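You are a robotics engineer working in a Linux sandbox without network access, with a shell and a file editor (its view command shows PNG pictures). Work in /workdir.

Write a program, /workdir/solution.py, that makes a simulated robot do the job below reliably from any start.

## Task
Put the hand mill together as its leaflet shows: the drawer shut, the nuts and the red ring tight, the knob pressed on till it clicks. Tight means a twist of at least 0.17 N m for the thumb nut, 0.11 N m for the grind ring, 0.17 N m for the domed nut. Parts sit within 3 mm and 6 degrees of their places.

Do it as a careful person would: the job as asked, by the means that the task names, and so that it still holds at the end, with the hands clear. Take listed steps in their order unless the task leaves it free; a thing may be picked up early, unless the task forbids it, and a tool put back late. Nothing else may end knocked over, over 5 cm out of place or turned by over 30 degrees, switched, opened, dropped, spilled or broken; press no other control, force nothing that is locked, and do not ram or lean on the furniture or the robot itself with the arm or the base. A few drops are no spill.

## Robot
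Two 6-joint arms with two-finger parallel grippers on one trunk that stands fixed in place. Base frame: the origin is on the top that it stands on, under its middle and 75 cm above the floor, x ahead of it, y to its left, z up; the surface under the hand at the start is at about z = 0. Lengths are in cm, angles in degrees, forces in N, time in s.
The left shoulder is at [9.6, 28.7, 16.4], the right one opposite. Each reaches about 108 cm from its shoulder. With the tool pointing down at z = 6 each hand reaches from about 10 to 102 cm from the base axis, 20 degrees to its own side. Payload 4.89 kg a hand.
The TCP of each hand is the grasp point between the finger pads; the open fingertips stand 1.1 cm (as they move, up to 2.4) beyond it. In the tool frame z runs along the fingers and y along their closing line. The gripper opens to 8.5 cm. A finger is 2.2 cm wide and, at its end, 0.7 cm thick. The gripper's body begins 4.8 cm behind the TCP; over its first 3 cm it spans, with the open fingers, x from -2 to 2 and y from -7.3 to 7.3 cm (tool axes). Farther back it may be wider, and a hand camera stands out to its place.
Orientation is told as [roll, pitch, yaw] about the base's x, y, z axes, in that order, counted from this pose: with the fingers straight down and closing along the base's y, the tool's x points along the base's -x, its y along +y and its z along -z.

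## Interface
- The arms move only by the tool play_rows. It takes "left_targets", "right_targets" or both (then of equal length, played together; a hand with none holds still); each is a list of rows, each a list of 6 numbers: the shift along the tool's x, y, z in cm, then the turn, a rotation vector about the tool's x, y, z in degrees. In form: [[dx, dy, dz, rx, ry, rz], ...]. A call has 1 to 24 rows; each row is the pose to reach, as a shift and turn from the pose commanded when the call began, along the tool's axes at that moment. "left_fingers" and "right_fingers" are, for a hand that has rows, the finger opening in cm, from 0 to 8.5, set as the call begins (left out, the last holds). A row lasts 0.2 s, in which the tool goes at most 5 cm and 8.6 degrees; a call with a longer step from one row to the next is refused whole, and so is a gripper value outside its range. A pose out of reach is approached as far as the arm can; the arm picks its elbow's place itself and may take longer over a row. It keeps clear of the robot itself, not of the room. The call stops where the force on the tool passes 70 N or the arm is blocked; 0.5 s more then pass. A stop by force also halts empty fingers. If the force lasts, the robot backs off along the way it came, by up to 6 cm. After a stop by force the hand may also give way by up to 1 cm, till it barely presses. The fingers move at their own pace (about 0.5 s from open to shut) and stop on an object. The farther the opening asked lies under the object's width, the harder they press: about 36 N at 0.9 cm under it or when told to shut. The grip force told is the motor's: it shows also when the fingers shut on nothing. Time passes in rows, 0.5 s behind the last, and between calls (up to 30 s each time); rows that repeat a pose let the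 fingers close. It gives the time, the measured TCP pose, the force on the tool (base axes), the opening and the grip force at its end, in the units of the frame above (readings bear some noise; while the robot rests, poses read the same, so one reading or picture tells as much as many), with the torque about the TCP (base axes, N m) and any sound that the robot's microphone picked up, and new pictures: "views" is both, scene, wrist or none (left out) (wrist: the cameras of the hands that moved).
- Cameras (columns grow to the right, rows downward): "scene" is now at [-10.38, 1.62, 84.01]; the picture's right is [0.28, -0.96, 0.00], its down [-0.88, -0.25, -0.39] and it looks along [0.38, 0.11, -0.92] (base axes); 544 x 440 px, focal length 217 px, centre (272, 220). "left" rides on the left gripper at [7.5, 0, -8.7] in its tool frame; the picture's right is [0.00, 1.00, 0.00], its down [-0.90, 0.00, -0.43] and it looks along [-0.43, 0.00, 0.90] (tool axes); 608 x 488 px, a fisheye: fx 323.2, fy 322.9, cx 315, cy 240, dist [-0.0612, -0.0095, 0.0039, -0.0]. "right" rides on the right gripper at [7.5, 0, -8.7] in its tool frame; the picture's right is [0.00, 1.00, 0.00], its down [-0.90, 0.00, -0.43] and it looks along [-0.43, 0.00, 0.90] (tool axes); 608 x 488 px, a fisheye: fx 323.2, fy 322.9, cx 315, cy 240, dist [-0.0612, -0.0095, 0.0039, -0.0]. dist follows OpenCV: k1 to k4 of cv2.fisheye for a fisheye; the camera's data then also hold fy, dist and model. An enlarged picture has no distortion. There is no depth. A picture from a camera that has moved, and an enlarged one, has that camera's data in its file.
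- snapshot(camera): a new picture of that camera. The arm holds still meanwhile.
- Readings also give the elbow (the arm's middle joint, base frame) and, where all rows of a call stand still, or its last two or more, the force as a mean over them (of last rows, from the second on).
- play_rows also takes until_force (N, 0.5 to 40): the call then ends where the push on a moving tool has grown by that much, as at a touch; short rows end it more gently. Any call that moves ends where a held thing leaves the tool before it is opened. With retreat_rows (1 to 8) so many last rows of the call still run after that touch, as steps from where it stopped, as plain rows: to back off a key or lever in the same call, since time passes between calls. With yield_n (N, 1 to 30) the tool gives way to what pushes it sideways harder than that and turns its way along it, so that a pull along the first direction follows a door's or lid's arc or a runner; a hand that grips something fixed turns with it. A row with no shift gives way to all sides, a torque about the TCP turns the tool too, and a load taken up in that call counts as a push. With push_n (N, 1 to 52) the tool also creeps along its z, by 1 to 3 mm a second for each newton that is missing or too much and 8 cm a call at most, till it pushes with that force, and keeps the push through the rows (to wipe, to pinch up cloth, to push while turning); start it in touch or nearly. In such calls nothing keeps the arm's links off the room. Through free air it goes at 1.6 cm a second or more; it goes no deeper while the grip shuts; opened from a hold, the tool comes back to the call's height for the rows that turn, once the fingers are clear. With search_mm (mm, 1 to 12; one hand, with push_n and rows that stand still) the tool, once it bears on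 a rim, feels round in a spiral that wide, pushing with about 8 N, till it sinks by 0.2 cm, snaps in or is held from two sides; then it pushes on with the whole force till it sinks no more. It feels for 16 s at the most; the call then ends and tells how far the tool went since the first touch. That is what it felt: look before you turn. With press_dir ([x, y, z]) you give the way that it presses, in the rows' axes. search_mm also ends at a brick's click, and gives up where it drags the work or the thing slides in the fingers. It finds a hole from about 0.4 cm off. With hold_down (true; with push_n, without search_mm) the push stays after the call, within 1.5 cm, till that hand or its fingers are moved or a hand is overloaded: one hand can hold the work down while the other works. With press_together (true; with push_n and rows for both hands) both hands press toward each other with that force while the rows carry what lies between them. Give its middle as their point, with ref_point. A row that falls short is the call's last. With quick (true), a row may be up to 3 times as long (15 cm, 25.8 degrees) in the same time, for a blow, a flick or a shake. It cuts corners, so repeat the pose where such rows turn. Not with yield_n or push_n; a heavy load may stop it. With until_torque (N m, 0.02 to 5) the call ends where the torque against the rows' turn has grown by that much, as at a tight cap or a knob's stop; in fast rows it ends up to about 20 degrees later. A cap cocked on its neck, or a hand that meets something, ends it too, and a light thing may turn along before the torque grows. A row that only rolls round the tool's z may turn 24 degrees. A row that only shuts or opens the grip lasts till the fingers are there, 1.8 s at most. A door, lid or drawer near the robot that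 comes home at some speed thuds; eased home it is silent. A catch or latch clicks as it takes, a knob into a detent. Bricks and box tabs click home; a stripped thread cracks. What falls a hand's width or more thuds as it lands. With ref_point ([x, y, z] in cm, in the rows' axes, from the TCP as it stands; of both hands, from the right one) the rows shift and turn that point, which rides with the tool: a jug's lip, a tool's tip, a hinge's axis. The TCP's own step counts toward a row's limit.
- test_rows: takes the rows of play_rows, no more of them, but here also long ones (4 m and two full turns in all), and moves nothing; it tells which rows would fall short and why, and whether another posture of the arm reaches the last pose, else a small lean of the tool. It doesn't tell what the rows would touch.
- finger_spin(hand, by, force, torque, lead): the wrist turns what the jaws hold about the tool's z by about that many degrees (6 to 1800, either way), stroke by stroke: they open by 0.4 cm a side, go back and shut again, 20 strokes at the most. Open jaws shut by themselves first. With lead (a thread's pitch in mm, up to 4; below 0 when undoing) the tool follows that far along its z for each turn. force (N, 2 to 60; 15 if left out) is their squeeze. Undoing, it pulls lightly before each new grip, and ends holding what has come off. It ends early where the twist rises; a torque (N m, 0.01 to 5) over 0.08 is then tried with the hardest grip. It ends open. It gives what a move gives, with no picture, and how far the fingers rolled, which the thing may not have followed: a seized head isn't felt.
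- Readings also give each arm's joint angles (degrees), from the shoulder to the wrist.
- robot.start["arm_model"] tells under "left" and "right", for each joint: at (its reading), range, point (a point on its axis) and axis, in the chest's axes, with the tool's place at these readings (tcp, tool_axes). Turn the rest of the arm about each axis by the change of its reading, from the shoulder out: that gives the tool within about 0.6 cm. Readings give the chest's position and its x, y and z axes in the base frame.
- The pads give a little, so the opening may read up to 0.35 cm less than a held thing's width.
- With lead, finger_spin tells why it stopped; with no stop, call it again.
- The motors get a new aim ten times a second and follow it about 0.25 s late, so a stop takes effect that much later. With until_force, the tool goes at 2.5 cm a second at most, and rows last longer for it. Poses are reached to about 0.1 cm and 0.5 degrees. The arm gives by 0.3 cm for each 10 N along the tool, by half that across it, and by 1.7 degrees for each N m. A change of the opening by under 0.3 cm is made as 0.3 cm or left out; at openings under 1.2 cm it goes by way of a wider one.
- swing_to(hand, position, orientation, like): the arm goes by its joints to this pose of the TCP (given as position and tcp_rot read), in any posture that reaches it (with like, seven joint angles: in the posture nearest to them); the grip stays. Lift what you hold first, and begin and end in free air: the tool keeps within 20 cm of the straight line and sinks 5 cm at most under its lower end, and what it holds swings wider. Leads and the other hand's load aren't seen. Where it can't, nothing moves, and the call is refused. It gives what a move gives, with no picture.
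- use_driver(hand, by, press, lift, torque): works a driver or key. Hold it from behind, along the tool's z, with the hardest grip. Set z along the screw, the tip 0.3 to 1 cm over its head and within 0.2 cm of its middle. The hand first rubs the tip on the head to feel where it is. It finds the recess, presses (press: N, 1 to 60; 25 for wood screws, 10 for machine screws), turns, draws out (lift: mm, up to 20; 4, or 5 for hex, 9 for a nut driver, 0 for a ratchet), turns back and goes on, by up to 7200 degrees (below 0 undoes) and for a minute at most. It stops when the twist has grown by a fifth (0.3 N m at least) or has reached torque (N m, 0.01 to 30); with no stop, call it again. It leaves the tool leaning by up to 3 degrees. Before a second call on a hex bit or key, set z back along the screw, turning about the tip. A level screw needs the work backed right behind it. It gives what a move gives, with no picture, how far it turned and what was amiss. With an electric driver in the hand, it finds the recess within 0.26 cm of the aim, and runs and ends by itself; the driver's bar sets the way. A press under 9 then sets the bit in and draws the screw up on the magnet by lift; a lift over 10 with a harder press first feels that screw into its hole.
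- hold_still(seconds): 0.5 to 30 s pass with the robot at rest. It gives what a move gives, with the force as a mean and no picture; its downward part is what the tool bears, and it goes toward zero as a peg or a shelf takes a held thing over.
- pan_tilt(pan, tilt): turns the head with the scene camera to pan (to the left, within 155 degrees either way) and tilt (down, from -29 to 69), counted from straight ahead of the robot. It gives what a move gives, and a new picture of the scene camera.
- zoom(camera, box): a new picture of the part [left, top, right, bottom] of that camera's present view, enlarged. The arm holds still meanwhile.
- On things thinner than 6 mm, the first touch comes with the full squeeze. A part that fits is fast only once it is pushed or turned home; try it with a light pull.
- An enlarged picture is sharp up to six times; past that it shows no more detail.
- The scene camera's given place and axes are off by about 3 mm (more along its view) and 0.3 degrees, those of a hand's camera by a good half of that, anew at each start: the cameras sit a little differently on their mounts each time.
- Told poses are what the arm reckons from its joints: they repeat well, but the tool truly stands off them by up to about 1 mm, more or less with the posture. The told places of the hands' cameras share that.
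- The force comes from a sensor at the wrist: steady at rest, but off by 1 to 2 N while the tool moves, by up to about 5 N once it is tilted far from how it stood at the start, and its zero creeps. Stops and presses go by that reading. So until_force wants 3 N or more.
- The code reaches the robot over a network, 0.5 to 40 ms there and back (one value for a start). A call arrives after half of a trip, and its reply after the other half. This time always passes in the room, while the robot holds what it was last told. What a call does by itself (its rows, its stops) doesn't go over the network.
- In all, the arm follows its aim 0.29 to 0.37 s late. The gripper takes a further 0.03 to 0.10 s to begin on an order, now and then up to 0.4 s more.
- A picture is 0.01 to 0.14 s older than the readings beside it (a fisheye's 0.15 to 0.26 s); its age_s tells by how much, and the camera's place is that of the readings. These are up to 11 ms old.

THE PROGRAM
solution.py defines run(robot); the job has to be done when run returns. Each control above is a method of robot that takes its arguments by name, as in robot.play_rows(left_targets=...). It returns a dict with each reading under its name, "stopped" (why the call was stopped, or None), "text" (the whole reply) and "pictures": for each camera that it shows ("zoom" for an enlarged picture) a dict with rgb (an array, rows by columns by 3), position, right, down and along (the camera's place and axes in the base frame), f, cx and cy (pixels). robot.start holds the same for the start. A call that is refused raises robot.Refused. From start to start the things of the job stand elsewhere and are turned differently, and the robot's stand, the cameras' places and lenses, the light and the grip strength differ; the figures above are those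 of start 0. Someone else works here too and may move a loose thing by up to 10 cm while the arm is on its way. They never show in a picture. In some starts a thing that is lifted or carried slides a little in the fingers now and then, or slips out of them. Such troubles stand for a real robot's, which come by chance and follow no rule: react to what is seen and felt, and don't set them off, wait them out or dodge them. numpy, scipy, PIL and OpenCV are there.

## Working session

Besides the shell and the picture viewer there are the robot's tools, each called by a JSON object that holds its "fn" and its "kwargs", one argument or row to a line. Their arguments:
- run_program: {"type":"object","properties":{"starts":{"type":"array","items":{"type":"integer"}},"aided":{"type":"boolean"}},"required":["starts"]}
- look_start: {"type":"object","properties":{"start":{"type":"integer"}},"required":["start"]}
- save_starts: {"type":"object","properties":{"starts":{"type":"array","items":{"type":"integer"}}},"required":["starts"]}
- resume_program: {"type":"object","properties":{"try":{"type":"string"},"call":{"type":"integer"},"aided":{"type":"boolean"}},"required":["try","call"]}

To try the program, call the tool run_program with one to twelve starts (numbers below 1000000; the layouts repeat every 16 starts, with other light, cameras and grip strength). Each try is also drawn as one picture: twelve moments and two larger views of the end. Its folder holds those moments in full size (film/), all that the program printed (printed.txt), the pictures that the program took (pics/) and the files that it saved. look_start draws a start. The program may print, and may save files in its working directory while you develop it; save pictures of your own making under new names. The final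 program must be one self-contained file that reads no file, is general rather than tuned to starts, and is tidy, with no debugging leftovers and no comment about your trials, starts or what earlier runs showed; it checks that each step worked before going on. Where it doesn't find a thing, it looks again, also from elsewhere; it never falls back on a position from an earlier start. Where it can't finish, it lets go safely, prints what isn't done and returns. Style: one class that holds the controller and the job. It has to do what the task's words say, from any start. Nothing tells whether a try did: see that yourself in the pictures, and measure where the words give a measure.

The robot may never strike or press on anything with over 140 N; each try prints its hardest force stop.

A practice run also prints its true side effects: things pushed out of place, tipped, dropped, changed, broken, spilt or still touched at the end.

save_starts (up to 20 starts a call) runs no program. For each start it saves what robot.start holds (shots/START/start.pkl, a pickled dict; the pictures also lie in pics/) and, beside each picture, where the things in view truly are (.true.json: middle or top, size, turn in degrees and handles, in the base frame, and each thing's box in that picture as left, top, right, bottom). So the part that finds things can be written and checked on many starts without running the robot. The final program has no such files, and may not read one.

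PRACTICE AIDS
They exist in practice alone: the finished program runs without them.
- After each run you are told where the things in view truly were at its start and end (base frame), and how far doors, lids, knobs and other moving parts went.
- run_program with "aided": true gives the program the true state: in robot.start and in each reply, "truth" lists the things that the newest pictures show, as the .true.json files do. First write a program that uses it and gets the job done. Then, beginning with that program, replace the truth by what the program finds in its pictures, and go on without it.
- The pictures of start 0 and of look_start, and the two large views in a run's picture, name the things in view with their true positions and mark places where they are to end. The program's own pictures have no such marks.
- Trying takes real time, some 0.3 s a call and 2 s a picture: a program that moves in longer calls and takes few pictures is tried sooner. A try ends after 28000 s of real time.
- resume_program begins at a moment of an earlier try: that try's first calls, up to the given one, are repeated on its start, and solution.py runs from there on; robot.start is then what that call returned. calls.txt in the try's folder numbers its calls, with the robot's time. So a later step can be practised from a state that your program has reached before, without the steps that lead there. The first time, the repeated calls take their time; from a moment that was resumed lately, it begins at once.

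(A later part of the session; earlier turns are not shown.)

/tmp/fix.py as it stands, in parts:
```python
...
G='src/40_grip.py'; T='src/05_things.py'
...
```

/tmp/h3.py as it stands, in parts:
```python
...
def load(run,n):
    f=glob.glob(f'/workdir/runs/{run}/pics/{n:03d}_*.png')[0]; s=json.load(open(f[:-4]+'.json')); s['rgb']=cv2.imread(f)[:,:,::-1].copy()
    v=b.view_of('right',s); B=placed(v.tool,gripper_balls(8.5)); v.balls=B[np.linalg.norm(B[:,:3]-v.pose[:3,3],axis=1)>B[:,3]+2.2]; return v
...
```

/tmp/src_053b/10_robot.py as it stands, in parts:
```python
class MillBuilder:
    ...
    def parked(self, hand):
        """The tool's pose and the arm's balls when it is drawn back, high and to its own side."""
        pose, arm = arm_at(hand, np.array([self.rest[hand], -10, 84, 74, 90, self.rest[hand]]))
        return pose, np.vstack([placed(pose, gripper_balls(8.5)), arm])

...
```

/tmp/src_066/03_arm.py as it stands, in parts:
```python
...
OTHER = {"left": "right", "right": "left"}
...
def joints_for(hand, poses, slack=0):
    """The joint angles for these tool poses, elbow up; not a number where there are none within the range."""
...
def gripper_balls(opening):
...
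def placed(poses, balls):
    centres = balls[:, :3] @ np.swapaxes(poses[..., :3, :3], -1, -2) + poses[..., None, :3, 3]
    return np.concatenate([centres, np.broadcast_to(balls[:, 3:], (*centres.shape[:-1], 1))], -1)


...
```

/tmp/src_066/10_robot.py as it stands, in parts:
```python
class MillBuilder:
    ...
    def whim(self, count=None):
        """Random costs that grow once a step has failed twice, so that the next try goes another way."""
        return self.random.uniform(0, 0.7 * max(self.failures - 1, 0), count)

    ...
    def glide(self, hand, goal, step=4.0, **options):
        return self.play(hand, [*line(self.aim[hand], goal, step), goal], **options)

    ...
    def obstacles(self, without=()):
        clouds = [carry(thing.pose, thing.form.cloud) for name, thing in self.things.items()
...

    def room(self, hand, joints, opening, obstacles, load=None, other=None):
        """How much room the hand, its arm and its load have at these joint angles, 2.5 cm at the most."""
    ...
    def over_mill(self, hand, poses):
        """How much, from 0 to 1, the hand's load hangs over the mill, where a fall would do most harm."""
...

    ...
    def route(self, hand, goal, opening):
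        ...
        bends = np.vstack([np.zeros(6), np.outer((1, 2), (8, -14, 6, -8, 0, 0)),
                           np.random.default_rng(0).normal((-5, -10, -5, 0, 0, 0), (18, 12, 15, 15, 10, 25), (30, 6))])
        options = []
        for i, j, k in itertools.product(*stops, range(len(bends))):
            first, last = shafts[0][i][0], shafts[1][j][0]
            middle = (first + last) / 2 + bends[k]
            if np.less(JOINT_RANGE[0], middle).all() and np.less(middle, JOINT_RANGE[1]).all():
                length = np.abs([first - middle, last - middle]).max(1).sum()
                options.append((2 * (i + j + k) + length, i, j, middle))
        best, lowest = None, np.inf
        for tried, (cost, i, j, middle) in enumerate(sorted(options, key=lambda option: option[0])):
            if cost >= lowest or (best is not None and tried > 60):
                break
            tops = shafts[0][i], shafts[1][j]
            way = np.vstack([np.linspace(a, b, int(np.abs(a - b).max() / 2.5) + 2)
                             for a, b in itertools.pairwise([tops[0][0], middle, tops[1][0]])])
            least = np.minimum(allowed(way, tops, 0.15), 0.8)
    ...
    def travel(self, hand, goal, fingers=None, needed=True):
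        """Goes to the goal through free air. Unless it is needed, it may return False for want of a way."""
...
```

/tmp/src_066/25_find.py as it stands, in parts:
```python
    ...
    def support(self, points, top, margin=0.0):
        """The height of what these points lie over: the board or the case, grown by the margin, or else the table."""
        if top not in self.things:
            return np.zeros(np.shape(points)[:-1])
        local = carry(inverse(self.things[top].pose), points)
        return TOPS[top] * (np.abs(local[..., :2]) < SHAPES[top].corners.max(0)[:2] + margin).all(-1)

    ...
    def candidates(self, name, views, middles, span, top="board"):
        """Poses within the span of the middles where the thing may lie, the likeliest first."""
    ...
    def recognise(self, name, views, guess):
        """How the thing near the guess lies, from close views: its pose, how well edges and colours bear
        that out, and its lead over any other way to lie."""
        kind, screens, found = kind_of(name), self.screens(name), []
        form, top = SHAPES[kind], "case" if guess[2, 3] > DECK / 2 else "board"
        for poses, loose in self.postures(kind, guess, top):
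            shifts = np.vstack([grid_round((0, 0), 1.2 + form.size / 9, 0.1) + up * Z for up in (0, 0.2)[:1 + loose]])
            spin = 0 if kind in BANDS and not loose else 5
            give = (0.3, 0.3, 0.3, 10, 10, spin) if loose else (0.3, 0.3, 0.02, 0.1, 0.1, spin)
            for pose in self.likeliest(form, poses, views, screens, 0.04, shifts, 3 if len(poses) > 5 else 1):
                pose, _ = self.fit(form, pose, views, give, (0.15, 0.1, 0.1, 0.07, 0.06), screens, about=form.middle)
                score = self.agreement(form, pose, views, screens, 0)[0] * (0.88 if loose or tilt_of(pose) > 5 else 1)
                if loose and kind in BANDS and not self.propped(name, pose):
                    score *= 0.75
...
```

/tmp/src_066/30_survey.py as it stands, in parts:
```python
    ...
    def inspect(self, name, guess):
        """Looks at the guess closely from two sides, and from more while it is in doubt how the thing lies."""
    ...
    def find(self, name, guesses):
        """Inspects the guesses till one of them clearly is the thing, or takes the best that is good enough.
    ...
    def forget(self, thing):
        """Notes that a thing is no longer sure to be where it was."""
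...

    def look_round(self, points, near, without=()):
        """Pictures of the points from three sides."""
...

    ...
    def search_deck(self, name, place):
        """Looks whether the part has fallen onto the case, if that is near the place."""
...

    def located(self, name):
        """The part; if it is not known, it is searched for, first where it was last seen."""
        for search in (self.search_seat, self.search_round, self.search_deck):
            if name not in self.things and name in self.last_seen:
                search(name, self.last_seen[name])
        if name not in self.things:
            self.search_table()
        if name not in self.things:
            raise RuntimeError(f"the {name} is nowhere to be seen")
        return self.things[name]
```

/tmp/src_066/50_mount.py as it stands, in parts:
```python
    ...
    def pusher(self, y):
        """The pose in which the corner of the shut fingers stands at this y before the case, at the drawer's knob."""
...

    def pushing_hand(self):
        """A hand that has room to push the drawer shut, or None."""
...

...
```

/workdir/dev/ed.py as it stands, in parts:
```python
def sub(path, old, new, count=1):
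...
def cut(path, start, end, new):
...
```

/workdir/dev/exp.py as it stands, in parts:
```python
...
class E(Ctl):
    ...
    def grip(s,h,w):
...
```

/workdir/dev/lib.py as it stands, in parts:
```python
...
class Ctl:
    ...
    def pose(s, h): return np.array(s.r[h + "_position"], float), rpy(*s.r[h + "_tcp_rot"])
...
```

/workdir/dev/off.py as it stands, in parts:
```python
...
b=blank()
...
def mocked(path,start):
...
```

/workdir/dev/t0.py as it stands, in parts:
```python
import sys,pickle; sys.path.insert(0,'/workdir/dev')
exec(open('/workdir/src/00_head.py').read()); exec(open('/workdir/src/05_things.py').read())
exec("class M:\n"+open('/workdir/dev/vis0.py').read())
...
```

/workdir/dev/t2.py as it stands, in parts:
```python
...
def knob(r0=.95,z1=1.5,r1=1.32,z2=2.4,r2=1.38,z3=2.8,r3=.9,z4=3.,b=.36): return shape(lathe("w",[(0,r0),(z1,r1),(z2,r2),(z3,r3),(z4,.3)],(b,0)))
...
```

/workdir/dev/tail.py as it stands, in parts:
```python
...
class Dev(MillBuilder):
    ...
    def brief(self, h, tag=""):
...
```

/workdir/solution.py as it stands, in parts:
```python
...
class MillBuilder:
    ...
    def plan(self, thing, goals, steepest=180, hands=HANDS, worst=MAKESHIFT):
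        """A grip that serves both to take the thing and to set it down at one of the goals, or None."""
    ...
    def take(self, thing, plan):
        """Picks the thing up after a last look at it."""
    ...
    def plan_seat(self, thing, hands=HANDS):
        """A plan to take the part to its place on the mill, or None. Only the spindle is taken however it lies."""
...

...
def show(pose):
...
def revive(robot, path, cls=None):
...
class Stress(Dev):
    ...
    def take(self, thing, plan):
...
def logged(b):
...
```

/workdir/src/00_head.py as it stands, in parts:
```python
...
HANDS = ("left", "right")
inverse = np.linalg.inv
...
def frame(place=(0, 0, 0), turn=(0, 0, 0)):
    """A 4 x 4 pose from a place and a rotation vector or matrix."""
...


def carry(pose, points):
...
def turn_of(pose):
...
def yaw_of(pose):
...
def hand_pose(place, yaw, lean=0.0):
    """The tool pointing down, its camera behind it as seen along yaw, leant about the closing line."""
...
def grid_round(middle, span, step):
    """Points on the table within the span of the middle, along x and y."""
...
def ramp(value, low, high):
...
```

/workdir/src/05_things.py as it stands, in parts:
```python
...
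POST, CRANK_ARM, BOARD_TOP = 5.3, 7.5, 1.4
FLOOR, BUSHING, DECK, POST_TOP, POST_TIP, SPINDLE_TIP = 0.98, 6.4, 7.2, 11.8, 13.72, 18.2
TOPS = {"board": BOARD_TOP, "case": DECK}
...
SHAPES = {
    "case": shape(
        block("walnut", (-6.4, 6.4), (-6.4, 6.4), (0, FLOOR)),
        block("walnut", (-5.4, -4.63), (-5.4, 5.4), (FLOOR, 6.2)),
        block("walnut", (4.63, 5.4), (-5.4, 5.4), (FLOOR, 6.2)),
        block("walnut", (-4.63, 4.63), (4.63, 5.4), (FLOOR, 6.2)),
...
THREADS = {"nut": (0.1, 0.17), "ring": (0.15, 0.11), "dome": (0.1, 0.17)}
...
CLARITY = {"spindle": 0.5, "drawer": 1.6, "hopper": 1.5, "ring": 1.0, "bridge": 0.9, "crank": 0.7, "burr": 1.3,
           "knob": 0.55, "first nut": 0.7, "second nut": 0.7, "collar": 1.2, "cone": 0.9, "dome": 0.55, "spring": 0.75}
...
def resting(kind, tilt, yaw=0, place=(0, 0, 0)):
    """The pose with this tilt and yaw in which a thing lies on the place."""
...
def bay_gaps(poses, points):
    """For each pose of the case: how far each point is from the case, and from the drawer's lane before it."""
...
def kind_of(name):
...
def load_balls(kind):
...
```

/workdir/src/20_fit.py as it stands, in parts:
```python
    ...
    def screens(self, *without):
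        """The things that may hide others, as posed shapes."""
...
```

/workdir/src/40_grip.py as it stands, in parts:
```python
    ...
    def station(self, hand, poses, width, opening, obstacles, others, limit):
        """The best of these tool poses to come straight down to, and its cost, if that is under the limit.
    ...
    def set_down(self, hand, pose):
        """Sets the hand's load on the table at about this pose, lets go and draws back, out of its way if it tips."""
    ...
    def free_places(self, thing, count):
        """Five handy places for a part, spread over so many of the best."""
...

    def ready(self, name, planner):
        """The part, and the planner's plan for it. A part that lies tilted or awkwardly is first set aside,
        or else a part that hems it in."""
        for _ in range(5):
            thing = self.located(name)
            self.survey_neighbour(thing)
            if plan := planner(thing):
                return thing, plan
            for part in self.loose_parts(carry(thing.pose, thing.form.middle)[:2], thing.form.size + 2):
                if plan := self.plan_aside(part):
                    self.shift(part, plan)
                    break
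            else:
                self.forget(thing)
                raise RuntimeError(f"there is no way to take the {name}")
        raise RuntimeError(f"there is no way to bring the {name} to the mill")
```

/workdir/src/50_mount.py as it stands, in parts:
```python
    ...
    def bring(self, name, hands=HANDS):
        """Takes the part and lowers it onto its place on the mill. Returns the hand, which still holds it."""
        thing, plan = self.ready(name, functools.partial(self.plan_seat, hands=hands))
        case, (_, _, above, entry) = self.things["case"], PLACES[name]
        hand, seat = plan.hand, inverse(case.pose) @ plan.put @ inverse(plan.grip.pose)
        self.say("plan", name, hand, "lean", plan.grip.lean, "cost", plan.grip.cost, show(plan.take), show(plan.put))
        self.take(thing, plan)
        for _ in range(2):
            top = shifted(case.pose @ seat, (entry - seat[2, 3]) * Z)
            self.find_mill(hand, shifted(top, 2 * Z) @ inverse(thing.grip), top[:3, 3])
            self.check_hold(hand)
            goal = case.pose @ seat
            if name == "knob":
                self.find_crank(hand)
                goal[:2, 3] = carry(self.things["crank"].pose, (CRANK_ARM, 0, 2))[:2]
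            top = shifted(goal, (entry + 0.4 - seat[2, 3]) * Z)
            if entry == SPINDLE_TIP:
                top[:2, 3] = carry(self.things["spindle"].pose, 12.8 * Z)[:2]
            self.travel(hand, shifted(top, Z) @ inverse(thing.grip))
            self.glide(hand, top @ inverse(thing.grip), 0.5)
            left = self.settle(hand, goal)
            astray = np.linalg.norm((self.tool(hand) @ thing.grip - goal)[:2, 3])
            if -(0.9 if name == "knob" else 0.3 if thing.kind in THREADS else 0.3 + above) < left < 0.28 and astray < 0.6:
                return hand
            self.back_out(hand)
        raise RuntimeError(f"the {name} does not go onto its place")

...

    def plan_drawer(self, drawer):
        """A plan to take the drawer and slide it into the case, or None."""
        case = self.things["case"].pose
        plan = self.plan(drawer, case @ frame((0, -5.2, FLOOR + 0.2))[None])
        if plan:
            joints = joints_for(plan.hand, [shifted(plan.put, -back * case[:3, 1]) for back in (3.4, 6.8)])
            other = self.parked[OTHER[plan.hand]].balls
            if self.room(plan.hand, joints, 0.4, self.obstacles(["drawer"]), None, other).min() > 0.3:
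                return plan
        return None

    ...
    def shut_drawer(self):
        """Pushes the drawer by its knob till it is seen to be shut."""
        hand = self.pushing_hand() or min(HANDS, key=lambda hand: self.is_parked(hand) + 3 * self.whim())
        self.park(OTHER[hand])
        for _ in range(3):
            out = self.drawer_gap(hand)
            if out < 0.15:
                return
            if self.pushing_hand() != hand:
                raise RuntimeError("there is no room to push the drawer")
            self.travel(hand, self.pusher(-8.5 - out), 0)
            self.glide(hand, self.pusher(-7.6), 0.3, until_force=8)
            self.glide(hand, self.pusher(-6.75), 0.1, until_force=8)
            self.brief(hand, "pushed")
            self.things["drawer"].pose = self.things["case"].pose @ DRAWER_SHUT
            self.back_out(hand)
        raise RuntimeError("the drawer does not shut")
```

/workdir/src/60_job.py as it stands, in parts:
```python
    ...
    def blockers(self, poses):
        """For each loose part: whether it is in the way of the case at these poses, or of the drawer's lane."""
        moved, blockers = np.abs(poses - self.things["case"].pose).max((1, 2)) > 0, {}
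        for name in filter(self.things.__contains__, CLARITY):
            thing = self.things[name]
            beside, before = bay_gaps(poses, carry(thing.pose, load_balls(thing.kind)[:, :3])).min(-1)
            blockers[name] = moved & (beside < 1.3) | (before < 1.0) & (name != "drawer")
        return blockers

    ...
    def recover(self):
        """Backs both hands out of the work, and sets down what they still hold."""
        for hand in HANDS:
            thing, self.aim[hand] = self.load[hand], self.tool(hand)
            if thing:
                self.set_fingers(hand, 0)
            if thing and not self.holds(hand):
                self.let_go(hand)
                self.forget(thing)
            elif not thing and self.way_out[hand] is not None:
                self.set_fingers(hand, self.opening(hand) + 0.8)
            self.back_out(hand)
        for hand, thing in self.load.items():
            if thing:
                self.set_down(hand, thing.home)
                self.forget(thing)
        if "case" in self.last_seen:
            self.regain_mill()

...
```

```bash
cd /workdir; grep -n "self.bay" src/*; cat src/05_things.py
```

```text
src/10_robot.py:15:        self.bay, self.crank_yaw, self.heard = None, 0, ""
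src/40_grip.py:164:        free = np.minimum(cKDTree(self.standing([thing.name])).query(places)[0], bay_gaps(self.bay, places).min(0))
src/60_job.py:44:            thing.pose = self.bay @ (DRAWER_SHUT if name == "drawer" else self.seats(name)[0])
src/60_job.py:51:        self.bay, case = pose, self.things["case"]
src/60_job.py:58:        self.things, self.bay = real, None
src/60_job.py:76:        self.bay = self.things["case"].pose
# ------------------------------------------------------------------ the things
# Each part's origin is the middle of its underside. The case opens toward its -y, its posts stand on its x axis.
POST, CRANK_ARM, BOARD_TOP = 5.3, 7.5, 1.4
FLOOR, BUSHING, DECK, POST_TOP, POST_TIP, SPINDLE_TIP = 0.98, 6.4, 7.2, 11.8, 13.72, 18.2
TOPS = {"board": BOARD_TOP, "case": DECK}
SPINDLE_STAND = frame((8.0, 5.5, 0.4))
SHAPES = {
    "case": shape(
        block("walnut", (-6.4, 6.4), (-6.4, 6.4), (0, FLOOR)),
        block("walnut", (-5.4, -4.63), (-5.4, 5.4), (FLOOR, 6.2)),
        block("walnut", (4.63, 5.4), (-5.4, 5.4), (FLOOR, 6.2)),
        block("walnut", (-4.63, 4.63), (4.63, 5.4), (FLOOR, 6.2)),
        block("walnut", (-4.63, 4.63), (-5.4, -4.63), (4.9, 6.2)),
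        block("walnut", (-6.4, 6.4), (-6.4, 6.4), (6.2, DECK), [(0, 0, 2.24)]),
        *(lathe("brass", [(DECK, 0.6), (POST_TOP, 0.6)], at=(x, 0, 0)) for x in (-POST, POST)),
        *(lathe("steel", [(POST_TOP, 0.29), (13.6, 0.29), (POST_TIP, 0.2)], at=(x, 0, 0)) for x in (-POST, POST))),
    "drawer": seamless(shape(
        block("beech", (-4.13, 4.13), (-4.27, 4.5), (0, 0.42)),
        block("beech", (-4.51, -4.13), (-4.27, 4.85), (0, 3.42)),
        block("beech", (4.13, 4.51), (-4.27, 4.85), (0, 3.42)),
        block("beech", (-4.13, 4.13), (4.5, 4.85), (0, 3.42)),
        block("beech", (-4.51, 4.51), (-4.85, -4.27), (0, 3.78)),
        lathe("brass", [(4.85, 0.24), (5.9, 0.24)], at=(0, 0, 2.02), turn=90 * X),
        lathe("brass", [(5.9, 0.79), (6.65, 0.79)], at=(0, 0, 2.02), turn=90 * X))),
    "spindle": shape(
        lathe("steel", [(0, 0.42), (0.1, 0.5), (1.0, 0.5)]),
        lathe("steel", [(1.0, 0.8), (1.2, 0.8)]),
        lathe("steel", [(1.2, 0.5), (10.9, 0.5)]),
        block("steel", (-0.35, 0.35), (-0.35, 0.35), (10.9, 11.6)),
        lathe("steel", [(11.6, 0.29), (12.65, 0.29), (12.8, 0.2)])),
    "cone": shape(lathe("ivory", [(0, 1.37), (0.86, 1.29), (1.8, 0.86)], (0.62, 0.53))),
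    "burr": shape(lathe("black", [(0, 2.08), (1.8, 2.08)], (1.585, 1.69))),
    "hopper": hollowed(shape(
        lathe("copper", [(0, 2.45), (1.0, 2.45)], (2.15, 0)),
        lathe("copper", [(1.0, 2.4), (3.2, 3.88), (4.2, 3.88)], (0, 3.7))), (4.2, 3.7), (0.85, 1.75), (1.2, 2.29)),
    "bridge": shape(
        block("black", (-6.3, 6.3), (-1.2, 1.2), (0, 0.79), [(-POST, 0, 0.355), (POST, 0, 0.355), (0, 0, 0.53)]),
        lathe("steel", [(0.79, 0.825), (1.8, 0.825)], (0, 0.53))),
    "nut": shape(
        lathe("brass", [(0, 0.7), (0.42, 0.7)], (0.39, 0)),
        lathe("brass", [(0.42, 1.06), (1.4, 1.06)], (0, 0.33))),
    "ring": shape(lathe("red", [(0, 1.675), (1.4, 1.675)], (1.01, 0.55))),
    "spring": shape(lathe("steel", [(0, 0.71), (1.1, 0.71)], (0.57, 0.57))),
    "collar": shape(lathe("white", [(0, 1.1), (0.82, 1.1)], (0.55, 0.55))),
    "crank": shape(
        lathe("black", [(0, 1.0), (0.78, 1.0)]),
        block("black", (0.8, 7.0), (-0.58, 0.58), (0, 0.78)),
        lathe("black", [(0, 0.8), (0.78, 0.8)], at=(CRANK_ARM, 0, 0)),
        lathe("steel", [(0.78, 0.3), (2.1, 0.3), (2.2, 0.22)], at=(CRANK_ARM, 0, 0)),
        block("black", (-0.374, 0.374), (-0.374, 0.374), (0, 0.78))),
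    "dome": shape(
        lathe("steel", [(0, 0.7), (0.47, 0.7)], (0.39, 0)),
        lathe("steel", [(0.47, 1.17), (1.32, 1.17), (1.55, 0.75), (1.7, 0.25)])),
    "knob": shape(lathe("walnut", [(0, 0.9), (1.5, 1.32), (2.45, 1.36), (2.8, 0.9), (3.0, 0.3)], (0.38, 0))),
    "board": shape(
        block("beech", (-10.75, 10.75), (-8.5, 8.5), (0, BOARD_TOP)),
        *(lathe("beech", [(BOARD_TOP, r), (2.1, r)], at=(x, y, 0))
          for x, y, r in ((-2.7, 5.5, 0.45), (2.7, 5.5, 0.42), (-8.05, -6.0, 0.28)))),
    "leaflet": shape(block("paper", (-15.25, 15.25), (-21, 21), (0, 0.1))),
}
# Where the fingers hold a round part: the height, and the width there.
BANDS = {"spindle": (9.3, 1.0), "cone": (0.45, 2.75), "burr": (0.9, 4.2), "hopper": (3.7, 7.8), "nut": (0.9, 2.2),
         "ring": (0.7, 3.4), "spring": (0.6, 1.5), "collar": (0.42, 2.2), "dome": (0.9, 2.35), "knob": (2.0, 2.75)}
# The parts in the leaflet's order: where each sits along the case's x, the height of its seat, how far above
# the seat it may come to rest when it is put on, and the height of the tip or hole that it has to find.
PLACES = {"spindle": (0, 5.4, 0, BUSHING), "cone": (0, 6.6, 0.5, SPINDLE_TIP), "burr": (0, 6.6, 0.1, SPINDLE_TIP),
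          "hopper": (0, 7.6, 0, SPINDLE_TIP), "bridge": (0, POST_TOP, 0, SPINDLE_TIP),
          "first nut": (POST, 12.6, 0.6, POST_TIP), "second nut": (-POST, 12.6, 0.6, POST_TIP),
          "ring": (0, 12.7, 0.4, SPINDLE_TIP), "spring": (0, 14.1, 0, SPINDLE_TIP),
          "collar": (0, 15.25, 0, SPINDLE_TIP), "crank": (0, 16.25, 0.05, SPINDLE_TIP),
          "dome": (0, 17.0, 0.6, SPINDLE_TIP), "knob": (CRANK_ARM, 17.0, 0, 18.4)}
DRAWER_SHUT = frame((0, -0.28, FLOOR))
# The pitch of each thread, and the twist in N m that counts as tight.
THREADS = {"nut": (0.1, 0.17), "ring": (0.15, 0.11), "dome": (0.1, 0.17)}
MAKESHIFT = 2.0
REVERSIBLE = ("spring", "collar")
# The parts in the order of search, the most striking first, with the agreement of edges to be expected of each.
CLARITY = {"spindle": 0.5, "drawer": 1.6, "hopper": 1.5, "ring": 1.0, "bridge": 0.9, "crank": 0.7, "burr": 1.3,
           "knob": 0.55, "first nut": 0.7, "second nut": 0.7, "collar": 1.2, "cone": 0.9, "dome": 0.55, "spring": 0.75}

# Colours against the table's: the logs of red / green, green / blue and brightness, then how much each varies.
PAINTS = {"walnut": (0.35, 0.27, -0.7, 0.09, 0.1, 0.6), "beech": (0.25, 0.4, -0.1, 0.08, 0.1, 0.5),
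          "brass": (0.26, 0.9, -0.3, 0.14, 0.3, 0.8), "red": (0.9, 0.06, -0.4, 0.28, 0.16, 0.7),
          "copper": (0.55, 0.42, -0.7, 0.18, 0.22, 1.0), "paper": (0.03, 0.05, 0.7, 0.09, 0.1, 0.35),
          "ivory": (0.04, 0.08, 0.2, 0.08, 0.09, 0.5), "white": (0.02, 0.03, 0.45, 0.08, 0.08, 0.5),
          "steel": (0.02, 0.03, 0.1, 0.14, 0.18, 0.7), "black": (0.02, 0, -1.1, 0.12, 0.12, 0.55)}


@functools.cache
def sides_of(kind):
    """The tilts, other than upright and upside down, at which a round part rests on a side of its outline."""
    corners = SHAPES[kind].corners
    outline = ConvexHull(corners[np.abs(corners[:, 1]) < 1e-6][:, [0, 2]])
    return {round(angle(-row[:2], (0, 1))) for row in outline.equations} - {0, 180}


@functools.cache
def tilts_of(kind):
    """The ways a thing may lie, as rotation vectors, the usual one first. A round part may also lean on something."""
    if kind in BANDS and kind != "spindle":
        leans = [tilt for tilt in (20, 40, 62, 140) if all(abs(tilt - side) > 9 for side in sides_of(kind))]
        return [(tilt, 0, 0) for tilt in (0, 180, *sides_of(kind), *leans) if tilt <= 90 or kind not in REVERSIBLE]
    tilts = {"leaflet": [-60 * Y], "spindle": [91.8 * X], "bridge": np.outer((0, 92, 175), X),
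             "crank": [0 * X, 90 * X, -90 * X, 180 * unit([1, 0, 0.09])]}
    return [tuple(tilt) for tilt in tilts.get(kind, [0 * X])]


def resting(kind, tilt, yaw=0, place=(0, 0, 0)):
    """The pose with this tilt and yaw in which a thing lies on the place."""
    form, pose = SHAPES[kind], frame(turn=yaw * Z) @ frame(turn=tilt)
    return shifted(pose, np.subtract(place, [*carry(pose, form.middle)[:2], carry(pose, form.corners)[:, 2].min()]))


@functools.cache
def probes_of(kind, tilt=None):
    """Where to test colours: points of the skin with their normals and paints, then points just round the thing.
    Without a tilt they serve for any way that it may lie."""
    form, pose, random = SHAPES[kind], resting(kind, tilt or 0 * Z), np.random.default_rng(0)
    points, normals = carry(pose, form.skin[:, :3]), form.skin[:, 3:6] @ pose[:3, :3].T
    weights = form.skin[:, 6] * (distance(form, pose, points + 0.05 * normals) > 0)
    weights *= normals[:, 2] > (-0.7 if tilt else -2)
    for paint in set(form.paints):
        weights[form.paints == paint] /= weights[form.paints == paint].sum() ** 0.3 + 1e-9
    picks = random.choice(len(points), 70, p=weights / weights.sum())
    cloud, away, axes = carry(pose, form.cloud), min(0.9 + 0.06 * form.size, 1.5), slice(2 if tilt else 3)
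    halo = random.choice(cloud, 4000)
    ways = heading(random.uniform(0, 360, 4000)) if tilt else unit(random.normal(size=(4000, 3)))
    outer = np.argsort(-cKDTree(cloud[:, axes]).query((halo + away * ways)[:, axes])[0])[:40 if tilt else 60]
    halo, ways = (halo + away * ways)[outer], np.tile(Z, (len(outer), 1)) if tilt else ways[outer]
    paints = [list(PAINTS).index(paint) for paint in [*form.paints[picks], *form.paints[[0] * len(halo)]]]
    return Record(points=carry(inverse(pose), np.vstack([points[picks], halo])),
                  normals=np.vstack([normals[picks], ways]) @ pose[:3, :3],
                  paints=np.array(paints), on=np.arange(len(paints)) < len(picks))


def bay_gaps(poses, points):
    """For each pose of the case: how far each point is from the case, and from the drawer's lane before it."""
    x, y, _ = np.moveaxis((points - poses[..., None, :3, 3]) @ poses[..., :3, :3], -1, 0)
    return np.array([np.maximum(abs(x), abs(y)) - 6.4, np.maximum(abs(x) - 4.5, abs(y + 12.5) - 6.1)])


def kind_of(name):
    return name.split()[-1]


def new_thing(name, pose):
    """grip: its pose in the tool's axes while it is held; fitted: whether it sits on the mill."""
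    return Record(name=name, kind=kind_of(name), form=SHAPES[kind_of(name)], pose=pose, grip=None, fitted=False)


def tilt_of(pose):
    return angle(pose[:3, 2], Z)


def tidied(kind, pose):
    """The same pose of a round part, with its x axis level and, if it is alike at both ends, its z axis upward."""
    if kind not in BANDS:
        return pose
    axis, middle = pose[:3, 2] * (-1 if kind in REVERSIBLE and pose[2, 2] < 0 else 1), SHAPES[kind].middle
    across = unit(np.cross(Z, axis) + 1e-9 * X)
    return frame(carry(pose, middle), np.column_stack([across, np.cross(axis, across), axis])) @ frame(-middle)


@functools.cache
def load_balls(kind):
    points, radius = thinned(SHAPES[kind].cloud, 70 if SHAPES[kind].size > 3 else 30)
    return np.column_stack([points, np.full(len(points), radius / 2)])


def likenesses(kind):
    """The turns that leave a part as it was."""
    turns = [frame(turn=yaw * Z) for yaw in range(0, 360, 15 if kind in BANDS else 180 if kind == "bridge" else 360)]
    return np.array(turns)


def pinches_of(kind):
    """Where a part may be pinched: the point between the pads, the turns of the hand there, the width, and a cost.
    Pinches that cost MAKESHIFT or more only serve to set the part aside."""
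    along, across, round_about = (np.outer(yaws, Z) for yaws in ((0, 180), (90, 270), range(0, 360, 30)))
    if kind == "spindle":
        return [(z * Z, along[:1], 1.0, cost) for z, cost in ((9.3, 0), (6.5, 0), (4.3, MAKESHIFT), (2.4, MAKESHIFT))]
    if kind in BANDS:
        (height, width), middle = BANDS[kind], SHAPES[kind].middle
        return [(height * Z, along[:1], width, 0), (middle, [90 * X, -90 * X], 2 * middle[2], MAKESHIFT + 1)]
    if kind == "case":
        return [((x, 0, 10.2), across, 1.18, 0) for x in (-POST, POST)]
    if kind == "drawer":
        return [((-4.32, -2.8, 2.8), across, 0.38, 0), ((4.32, -2.8, 2.8), across, 0.38, 0),
                ((0, 4.68, 2.8), along, 0.35, MAKESHIFT), ((0, -4.56, 2.8), along, 0.58, MAKESHIFT),
                ((0, -6.3, 2.02), across, 1.58, MAKESHIFT + 1)]
    if kind == "bridge":
        return [*(((x, 0, 0.4), along, 2.4, 0.1 * abs(x)) for x in (0, 2.9, -2.9)),
                *(((x, 0, 0.4), along, 2.4, MAKESHIFT) for x in (4.8, -4.8)),
                (1.2 * Z, round_about, 1.75, MAKESHIFT + 1.5)]
    return [*(((x, 0, 0.4), along, 1.16, 0.1 * (x - 2.6)) for x in (2.6, 4.0, 5.2)),
            *(((x, 0, z), round_about, width, MAKESHIFT)
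              for x, z, width in ((0, 0.4, 2.0), (CRANK_ARM, 0.4, 1.6), (CRANK_ARM, 1.6, 0.6)))]


@functools.cache
def grips_of(kind):
    """The ways to hold a part: each pinch with the tool leant, set deeper or set aside, and what that costs."""
    grips = []
    for (point, turns, width, cost), lean, depth, aside in itertools.product(
            pinches_of(kind), range(-180, 180, 15), (1.3, 0.9, 0.65, 0.45, 0.2, 0.05), (0, -0.55, 0.55)):
        steep = abs(lean) > 45 and (kind not in BANDS or cost > MAKESHIFT)
        if aside and not lean % 180 or steep and depth not in (0.9, 0.45):
            continue
        for turn in turns:
            pose = frame(point, turn) @ hand_pose(0 * Z, 0, lean) @ frame((-aside, 0, depth - fingertip(width)))
            balls = placed(pose, gripper_balls(round(width, 1)))
            if kind in BANDS or (distance(SHAPES[kind], np.eye(4), balls[:, :3]) > balls[:, 3] - 0.12).all():
                more = (1.3 - depth) + abs(aside) / 2 + MAKESHIFT * steep
                grips.append(Record(point=np.array(point), width=width, lean=lean, pose=pose, cost=cost + more))
    return grips
```

```bash
cd /workdir; grep -n "STEP 2" -A 22 runs/066_start180/log.txt | cut -c1-250; python - <<'E'
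import json
for t in json.load(open('/workdir/dev/truth/4.json')):
    if t['name'] in ('grounds drawer','cone burr','mill case','bean hopper'): print(t['name'],t['centre'],t['yaw'])
E
sed -n '/def look(/,/^    def /p' src/20_fit.py
```

```text
43:#120 323s/428 STEP 2 make room
44-#120 323s/520 spot [44.31 16.16 0.03 y-71.9 t0.1] [('cone', True)] []
45-#120 323s/520 shift cone right 0 [31.32 5.89 2.72 y-89.9 t180.0] [33.95 25.61 2.69 y-120.0 t180.0]
46-#123 352s/529 last look cone [31.43 5.74 0.03 y135.1 t0.0] share 0.73 moved [ 0.11 -0.15  0.  ] [0. 0. 0.] | true err [-0.03  0.06 -0.03] yaw 167 tilt 0
47-#128 361s/534 in hand cone [31.51 5.72 6.54 y90.1 t0.2] share 0.65 moved [-0.01  0.    0.  ] [-0.   -0.02  0.  ] | true err [-0.01  0.08 -0.04] yaw 168 tilt 0
48-  STOP 129 play_rows stopped in row 8 (right hand): the held thing left the tool; the commanded pose is now the measured one
49-  NOTE 129 heard: thud
50-trying again: the right hand did not arrive: stopped in row 8 (right hand): the held thing left the tool; the commanded pose is now the measured one
51-#145 400s/553 still there board [34.81 -6.56 -0.01 y-90.3 t0.0] 0.79
52-#145 400s/553 still there drawer [23.04 19.89 -0.02 y132.1 t0.1] 0.76
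53-#145 400s/553 still there hopper [30.50 34.81 0.03 y-66.8 t0.0] 0.73
54-#145 400s/553 still there burr [41.12 29.00 0.01 y-135.7 t0.0] 0.76
55-#145 400s/554 candidates cone [24.86 4.71 0.00 y0.0 t0.0] 0.07 [15.76 25.24 -0.00 y0.0 t0.0] 0.01
56-#150 412s/570 judge cone 2 r [24.46 4.30 1.60 y-155.2 t113.1] score 0.18 lead 0.03 colour 0.00 | true err [-0.01 15.65  0.05] yaw 143 tilt 0
57-#155 427s/585 judge cone 2 l [17.35 23.84 1.39 y-96.3 t95.5] score -0.10 lead 10.49 colour -0.00 | true err [ 7.64 -3.24 -0.01] yaw 143 tilt 0
58-#162 445s/597 candidates cone [43.84 15.74 7.20 y0.0 t0.0] 0.17 [51.42 14.66 7.20 y0.0 t0.0] 0.09 [51.91 12.45 7.20 y-0.0 t0.0] 0.07 [47.19 23.69 7.20 y0.0 t0.0] 0.07
59-#166 452s/612 judge cone 2 l [43.73 17.15 8.06 y-37.6 t42.8] score 0.31 lead 0.06 colour 0.03 | true err [-19.25   4.04  -7.42] yaw 143 tilt 0
60-#171 465s/633 judge cone 2 l [53.18 14.07 8.63 y-56.2 t112.3] score 0.20 lead 0.28 colour 0.13 | true err [-28.39   7.1   -6.98] yaw 143 tilt 0
61-#176 479s/653 judge cone 2 l [54.08 13.54 8.65 y-90.8 t93.1] score 0.21 lead 0.16 colour 0.14 | true err [-29.08   7.15  -7.3 ] yaw 143 tilt 0
62-#181 495s/678 judge cone 2 l [47.14 23.49 8.50 y18.0 t108.6] score 0.23 lead 0.13 colour 0.01 | true err [-23.3   -1.98  -6.92] yaw 143 tilt 0
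63-#196 534s/707 candidates cone [42.28 54.46 -0.00 y-0.0 t0.0] 0.21 [63.57 -25.05 0.00 y0.0 t0.0] 0.15 [53.46 18.36 -0.00 y0.0 t0.0] 0.10 [52.60 15.66 0.00 y-0.0 t0.0] 0.10
64-#203 555s/719 judge cone 2 l [42.54 54.01 1.29 y-99.5 t93.6] score 0.38 lead 0.32 colour -0.00 | true err [-17.55 -33.46   0.07] yaw 143 tilt 0
65-#208 570s/729 judge cone 2 r [63.46 -24.42 1.38 y-96.3 t92.8] score 0.16 lead 0.30 colour -0.00 | true err [-38.47  45.02  -0.03] yaw 143 tilt 0
mill case [44.3, 16.2, 6.9] -72.0
grounds drawer [23.8, 20.6, 1.9] 132.0
cone burr [31.4, 5.8, 0.9] 167.0
bean hopper [30.5, 34.8, 2.1] 6.0
    def look(self, points, near, without=(), others=(), hands=HANDS):
        """An enlarged picture of the points by one of the hands, or None if neither gets there."""
        while hands and (found := self.vantage(points, near, without, others, hands)):
            hand, pose = found
            self.park(OTHER[hand])
            if self.travel(hand, pose, needed=False):
                if self.opening(hand) < 8:
                    self.set_fingers(hand, 8.5)
                return self.picture(hand, points)
            hands = set(hands) - {hand}
        return None

    def calibrate(self, hand):
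```

```bash
cd /workdir; cat dev/ed.py; python - <<'E'
import sys; sys.path.insert(0,'dev')
from ed import *
import inspect
print(inspect.signature(sub))
E
grep -n "over_mill\|pushing_hand\|pusher\|search_deck" src/*; sed -n '/def screens/,/^    def /p;/def fitted/,/^    def /p' src/20_fit.py
```

```text
def sub(path, old, new, count=1):
    path='/workdir/'+path; s=open(path).read(); assert s.count(old)>=1,(path,old); open(path,'w').write(s.replace(old,new,count))
def cut(path, start, end, new):
    path='/workdir/'+path; s=open(path).read(); a=s.index(start); b=s.index(end,a) if end else len(s); open(path,'w').write(s[:a]+new+s[b:])
(path, old, new, count=1)
src/10_robot.py:103:    def over_mill(self, hand, poses):
src/10_robot.py:158:                cost += 8 * np.sum(self.over_mill(hand, arm_at(hand, way)[0]))
src/30_survey.py:187:    def search_deck(self, name, place):
src/30_survey.py:196:        for search in (self.search_seat, self.search_round, self.search_deck):
src/50_mount.py:29:            cost += self.over_mill(hand, pose) + self.whim() / 2
src/50_mount.py:162:    def pusher(self, y):
src/50_mount.py:167:    def pushing_hand(self):
src/50_mount.py:170:            joints = joints_for(hand, [self.pusher(y) for y in (-14, -11, -8)])
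src/50_mount.py:218:        self.find_mill(hand, shifted(self.pusher(-14), 6 * Z), carry(case.pose, (0, -6.4, 3)))
src/50_mount.py:231:        hand = self.pushing_hand() or min(HANDS, key=lambda hand: self.is_parked(hand) + 3 * self.whim())
src/50_mount.py:237:            if self.pushing_hand() != hand:
src/50_mount.py:239:            self.travel(hand, self.pusher(-8.5 - out), 0)
src/50_mount.py:240:            self.glide(hand, self.pusher(-7.6), 0.3, until_force=8)
src/50_mount.py:241:            self.glide(hand, self.pusher(-6.75), 0.1, until_force=8)
src/60_job.py:37:        if not (self.pushing_hand() and self.choose_crank_yaw()):
    def screens(self, *without):
        """The things that may hide others, as posed shapes."""
        return [(thing.form, thing.pose, 0.2 if name == "leaflet" else -0.12) for name, thing in self.things.items()
                if name not in without and thing.grip is None]

    @staticmethod
    def layer(view, level):
    def fitted(self):
        return [name for name, thing in self.things.items() if thing.fitted]

    def move_case(self, pose):
```

```bash
cd /workdir; python - <<'E'
import sys; sys.path.insert(0,'dev')
from ed import *
cut('src/50_mount.py','    def pusher(self, y):','    def plan_drawer','''    def pusher(self, y, side=1):
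        """The pose in which the corner of the shut fingers stands at this y before the case, at the drawer's knob.
        The side tells whether the camera stands out away from the case (1) or toward it (-1)."""
        case = self.things["case"].pose
        corner = hand_pose(carry(case, (0, y, FLOOR + 1.8)), yaw_of(case) + 90 * side, -20 * side)
        return corner @ frame((1.05 * side, 0, -2.3))

    def plan_push(self):
        """A hand that has room to push the drawer shut, or None, and the side for its camera."""
        for side, hand in itertools.product((1, -1)[:1 + self.failures], sorted(HANDS, key=self.is_parked)):
            joints = joints_for(hand, [self.pusher(y, side) for y in (-14, -11, -8)])
            if self.room(hand, joints, 0, self.obstacles(["drawer"]), None, self.parked[OTHER[hand]].balls).min() > 0.3:
                return hand, side
        return None, None

''')
sub('src/50_mount.py','hand = self.pushing_hand() or min','hand = self.plan_push()[0] or min')
cut('src/50_mount.py','            if self.pushing_hand() != hand:','            self.brief(hand, "pushed")','''            pushing, side = self.plan_push()
            if pushing != hand:
                raise RuntimeError("there is no room to push the drawer")
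            self.travel(hand, self.pusher(-8.5 - out, side), 0)
            self.glide(hand, self.pusher(-7.6, side), 0.3, until_force=8)
            self.glide(hand, self.pusher(-6.75, side), 0.1, until_force=8)
''')
sub('src/60_job.py','self.pushing_hand() and','self.plan_push()[0] and')
# over traps
cut('src/10_robot.py','    def over_mill(','    @staticmethod\n    def shaft','''    def over_traps(self, hand, poses):
        """How much, from 0 to 1, the hand's load hangs over the mill or a hollow part, where a fall does most harm."""
        if self.load[hand] is None:
            return 0.0
        gaps = [np.linalg.norm((poses - thing.pose)[..., :2, 3], axis=-1) - thing.form.corners[:, 0].max()
                for name, thing in self.things.items()
                if name == "case" or name in ("drawer", "hopper") and thing.grip is None]
        return 1 - ramp(np.min(gaps, 0), -1.4, 4.6)

''')
sub('src/10_robot.py','self.over_mill(','self.over_traps(')
sub('src/50_mount.py','self.over_mill(','self.over_traps(')
sub('src/10_robot.py','options.append((2 * (i + j + k) + length, i, j, middle))','options.append((2 * (i + j + k) + length + 20 * self.whim(), i, j, middle))')
# drawer as a top
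sub('src/05_things.py','TOPS = {"board": BOARD_TOP, "case": DECK}','TOPS = {"board": BOARD_TOP, "case": DECK, "drawer": 0.42}')
sub('src/25_find.py','''lie over: the board or the case, grown by the margin, or else the table."""''','''lie over: the thing named as top, grown by the margin, or the table."""''')
sub('src/25_find.py','''        kind, screens, found = kind_of(name), self.screens(name), []
        form, top = SHAPES[kind], "case" if guess[2, 3] > DECK / 2 else "board"
''','''        kind, form, screens, found = kind_of(name), SHAPES[kind_of(name)], self.screens(name), []
        top = "case" if guess[2, 3] > DECK / 2 else "drawer" if self.support(guess[:3, 3], "drawer") else "board"
''')
cut('src/30_survey.py','    def search_deck(','    def located','''    def search_tops(self, name, place):
        """Looks whether the part has fallen onto the case or into the loose drawer, if they are near the place."""
        tops = [self.things[top] for top in ("case", "drawer") if top in self.things and not self.things[top].fitted]
        for top in sorted(tops, key=lambda top: np.linalg.norm(top.pose[:2, 3] - place)):
            if name not in self.things and np.linalg.norm(top.pose[:2, 3] - place) < 25:
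                span = top.form.corners[:, 0].max()
                points = carry(top.pose, grid_round((0, 0), span, span / 2) + TOPS[top.name] * Z)
                views = self.look_round(points, 25, [top.name])
                self.find(name, self.candidates(name, views, [top.pose[:2, 3]], span + 1.6, top.name))

''')
sub('src/30_survey.py','self.search_deck','self.search_tops')
cut('src/60_job.py','        """For each loose part: whether','        return blockers','''        """For each loose part: whether it is in the way of the case at these poses, of the drawer or of its lane."""
        moved, blockers = np.abs(poses - self.things["case"].pose).max((1, 2)) > 0, {}
        for name in filter(self.things.__contains__, CLARITY):
            thing = self.things[name]
            beside, before = bay_gaps(poses, carry(thing.pose, load_balls(thing.kind)[:, :3])).min(-1)
            inside = self.support(carry(thing.pose, thing.form.middle), "drawer") > 0
            blockers[name] = moved & (beside < 1.3) | ((before < 1.0) | inside) & (name != "drawer")
''')
sub('src/60_job.py','self.things, self.bay = real, None','self.things, self.bay = real, real["case"].pose')
sub('src/60_job.py','''                self.set_down(hand, thing.home)
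                self.forget(thing)
''','''                self.put_back(hand)
''')
sub('src/40_grip.py','''    def ready(self, name, planner):''','''    def put_back(self, hand):
        """Sets the hand's load down where it was taken. If that fails, the next try is for a free place."""
        thing = self.load[hand]
        try:
            self.set_down(hand, thing.home)
        except RuntimeError:
            spare = [resting(thing.kind, turn_of(thing.home), yaw, place) @ inverse(thing.grip)
                     for place in self.free_places(thing, 25) for yaw in range(0, 360, 20)]
            others = self.obstacles()
            tool, _ = self.station(hand, np.array(spare), thing.width, thing.width + 0.7, others, others, np.inf)
            thing.home = thing.home if tool is None else tool @ thing.grip
            raise
        self.forget(thing)

    def ready(self, name, planner):''')
cut('src/50_mount.py','            if -(0.9 if name == "knob"','                return hand\n            self.back_out','''            deepest = 0.9 if name == "knob" else 0.3 if thing.kind in THREADS else 0.3 + above
            if -deepest < left < 0.28 and astray < 0.6:
''')
E
cat dev/build.sh; cat dev/final.py; python dev/final.py
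cat > /tmp/t1.py <<'E'
exec(open('/workdir/dev/off.py').read())
b,m=mocked('066_start184/state_4.pkl',8)
for f in (0,1):
    b.failures=f; print(f,b.plan_push())
for h in HANDS:
  for side in (1,-1):
    j=joints_for(h,[b.pusher(y,side) for y in (-14,-11,-8,-6.75)]); print(h,side,b.room(h,j,0,b.obstacles(['drawer']),None,b.parked[OTHER[h]].balls))
b,m=mocked('066_start183/state_19.pkl',7)
for h in HANDS:
  for side in (1,-1):
    j=joints_for(h,[b.pusher(y,side) for y in (-14,-11,-8,-6.75)]); print(h,side,b.room(h,j,0,b.obstacles(['drawer']),None,b.parked[OTHER[h]].balls))
    P=[b.pusher(y,side) for y in (-8,-6.75)]; G=placed(np.array(P),gripper_balls(0.0)); print('  hand only',(b.obstacles(['drawer']).query(G[...,:3])[0]-G[...,3]).min(1))
E
python /tmp/t1.py 2>&1 | tail -20
```

```text
#!/bin/bash
# dev/build.sh exp.py : development build with the given run script
cd /workdir; cat src/[0-8]*.py dev/tail.py $1 > solution.py; python -c "import ast;ast.parse(open('solution.py').read())"
"""builds the final solution.py"""
import glob,re,ast
text="".join(open(f).read() for f in sorted(glob.glob('/workdir/src/[0-8]*.py')))
rows=[r for r in text.splitlines() if not re.search(r"self\.(trace|say|brief|judge|keep|skip)\(|# dev$",r)]
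text="\n".join(rows).rstrip()+"\n\n\ndef run(robot):\n    MillBuilder(robot).build()\n"
ast.parse(text)
open('/workdir/solution.py','w').write(text)
print(len(text.splitlines()),"lines; longest",max(map(len,text.splitlines())), "over 120:",sum(len(r)>120 for r in text.splitlines()))
2322 lines; longest 121 over 120: 1
0 (None, None)
1 ('right', -1)
left 1 [-0.    1.98  1.98  0.89]
left -1 [1.98 1.98 1.98 0.89]
right 1 [-0.    1.98  1.98  0.89]
right -1 [1.98 1.98 1.98 0.89]
left 1 [1.97 1.97 1.97 0.89]
  hand only [2.14 0.89]
left -1 [1.97 1.97 1.97 0.86]
  hand only [2.14 0.89]
right 1 [1.97 1.97 1.97 0.89]
  hand only [2.14 0.89]
right -1 [1.97 1.97 1.97 0.86]
  hand only [2.14 0.89]
```

```bash
cd /workdir; awk 'length>120{print FILENAME": "$0}' solution.py; cat > dev/e16.py <<'E'

def run(robot):
    t = robot.start["time_s"]
    if t < 400:
        b = revive(robot, "066_start180/state_2.pkl"); b.first, b.last = 2, 6
        b.forget(b.things["cone"]); b.last_seen["cone"] = b.tool("right")[:2, 3]; b.bay = b.things["case"].pose
    elif t < 560:
        b = revive(robot, "066_start184/state_4.pkl"); b.first, b.last = 4, 5
    else:
        b = revive(robot, "066_start176/state_8.pkl"); b.first, b.last = 8, 9
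    logged(b)
E
grep "STEP 4" runs/066_start184/log.txt; sed -n 129,130p runs/066_start180/calls.txt | cut -c1-120
cat > /tmp/t2.py <<'E'
exec(open('/workdir/dev/off.py').read())
b,m=mocked('066_start176/state_8.pkl',0)
thing=b.things['hopper']; plan=b.plan_seat(thing); print(plan.hand, show(plan.take))
h=plan.hand; thing.grip=inverse(plan.grip.pose); thing.width=7.7; thing.home=plan.take@thing.grip; b.load[h]=thing
def fail(*a): raise RuntimeError('x')
b.set_down=fail
t=time.time()
try: b.put_back(h)
except RuntimeError as e: print(e, show(thing.home), time.time()-t)
E
python /tmp/t2.py 2>&1 | tail
```

```text
solution.py:     """The shape with round inner edges, marked by a sharpness of 2, that show through its mouth; each is (z, radius)."""
#165 459s/723 STEP 4 shut the drawer
129 363.4 s play_rows
130 364.7 s play_rows
left [17.49 33.67 3.82 y129.8 t150.0]
x [44.18 28.57 0.00 y-50.3 t0.0] 0.10076093673706055
```

```bash
cd /workdir; grep -n -A6 "^def hollowed" src/00_head.py; python - <<'E'
import sys; sys.path.insert(0,'dev')
from ed import *
sub('src/00_head.py','''"""The shape with round inner edges, marked by a sharpness of 2, that show through its mouth; each is (z, radius)."""''','''"""The shape with round inner edges (of sharpness 2) that show through its mouth; each is (z, radius)."""''')
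E
dev/build.sh dev/e16.py
```

```text
247:def hollowed(form, mouth, *rims):
248-    """The shape with round inner edges, marked by a sharpness of 2, that show through its mouth; each is (z, radius)."""
249-    out = heading(np.arange(0, 360, 7.5))
250-    for z, r in rims:
251-        sides = [unit((mouth[1] + side * r) * Z + side * (mouth[0] - z) * out) for side in (-1, 1)]
252-        rows = np.column_stack([out * r + z * Z, np.cross(Z, out) * r * np.pi / 24, *sides, np.full(len(out), 2)])
253-        form.edges = np.vstack([form.edges, rows])
```

{"fn": "resume_program", "kwargs": {
  "try": "066_start180",
  "call": 129,
  "aided": true
}}

```text
start 180: the program ran to its end; ended at 635 s after 124 calls; force stops 0; side effects: none; picture: runs/067_start180/film.png
truly, at the start (base frame, cm): mill case middle [44.3, 16.2, 6.9], turned -72.0 degrees; grounds drawer middle [23.8, 20.6, 1.9], turned 132.0 degrees; mill spindle middle [40.3, -14.5, 6.8], turned -90.0 degrees; cone burr middle [31.4, 5.8, 0.9], turned 167.0 degrees; ring burr middle [41.1, 29.0, 0.9], turned 159.0 degrees; bean hopper middle [30.5, 34.8, 2.1], turned 6.0 degrees; bearing bridge middle [41.2, 48.6, 0.9], turned -99.0 degrees; mill spring middle [50.1, 3.2, 0.6], turned -138.0 degrees; spring collar middle [22.1, -12.5, 0.4], turned 97.0 degrees; mill crank middle [45.9, -21.8, 1.1], turned -145.0 degrees; thumb nut middle [23.8, 5.0, 0.7], turned 103.0 degrees; thumb nut middle [46.3, -9.9, 0.7], turned 38.0 degrees; grind ring middle [19.6, -1.5, 0.7], turned -110.0 degrees; domed nut middle [38.5, 0.6, 2.3], turned -47.0 degrees; crank knob middle [23.2, -0.8, 1.3], turned 160.0 degrees; hand mill leaflet middle [63.8, 17.4, 13.3], turned -91.0 degrees
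truly, at the end (base frame, cm): mill case middle [44.5, 16.3, 6.9], turned -72.0 degrees; grounds drawer middle [43.3, 15.9, 2.9], turned -72.0 degrees; mill spindle middle [44.5, 16.3, 11.8], turned -66.0 degrees; cone burr middle [44.4, 16.3, 7.5], turned 127.0 degrees; ring burr middle [41.1, 29.0, 0.9], turned 159.0 degrees; bean hopper middle [30.5, 34.8, 2.1], turned 6.0 degrees; bearing bridge middle [41.2, 48.6, 0.9], turned -99.0 degrees; mill spring middle [50.1, 3.2, 0.6], turned -138.0 degrees; spring collar middle [22.1, -12.5, 0.4], turned 97.0 degrees; mill crank middle [45.9, -21.8, 1.1], turned -145.0 degrees; thumb nut middle [23.8, 5.0, 0.7], turned 103.0 degrees; thumb nut middle [46.3, -9.9, 0.7], turned 38.0 degrees; grind ring middle [19.6, -1.5, 0.7], turned -110.0 degrees; domed nut middle [38.5, 0.6, 2.3], turned -47.0 degrees; crank knob middle [23.2, -0.8, 1.3], turned 160.0 degrees; dispenser tap leaflet middle [64.2, -45.0, 13.3], turned -90.0 degrees
truly, parts that move: pizza box lid flap turns from 90 (shut) to 0 (open) degrees: 0 at the start, 0 to 0 on the way, 0 at the end
The hand mill is put together.
```

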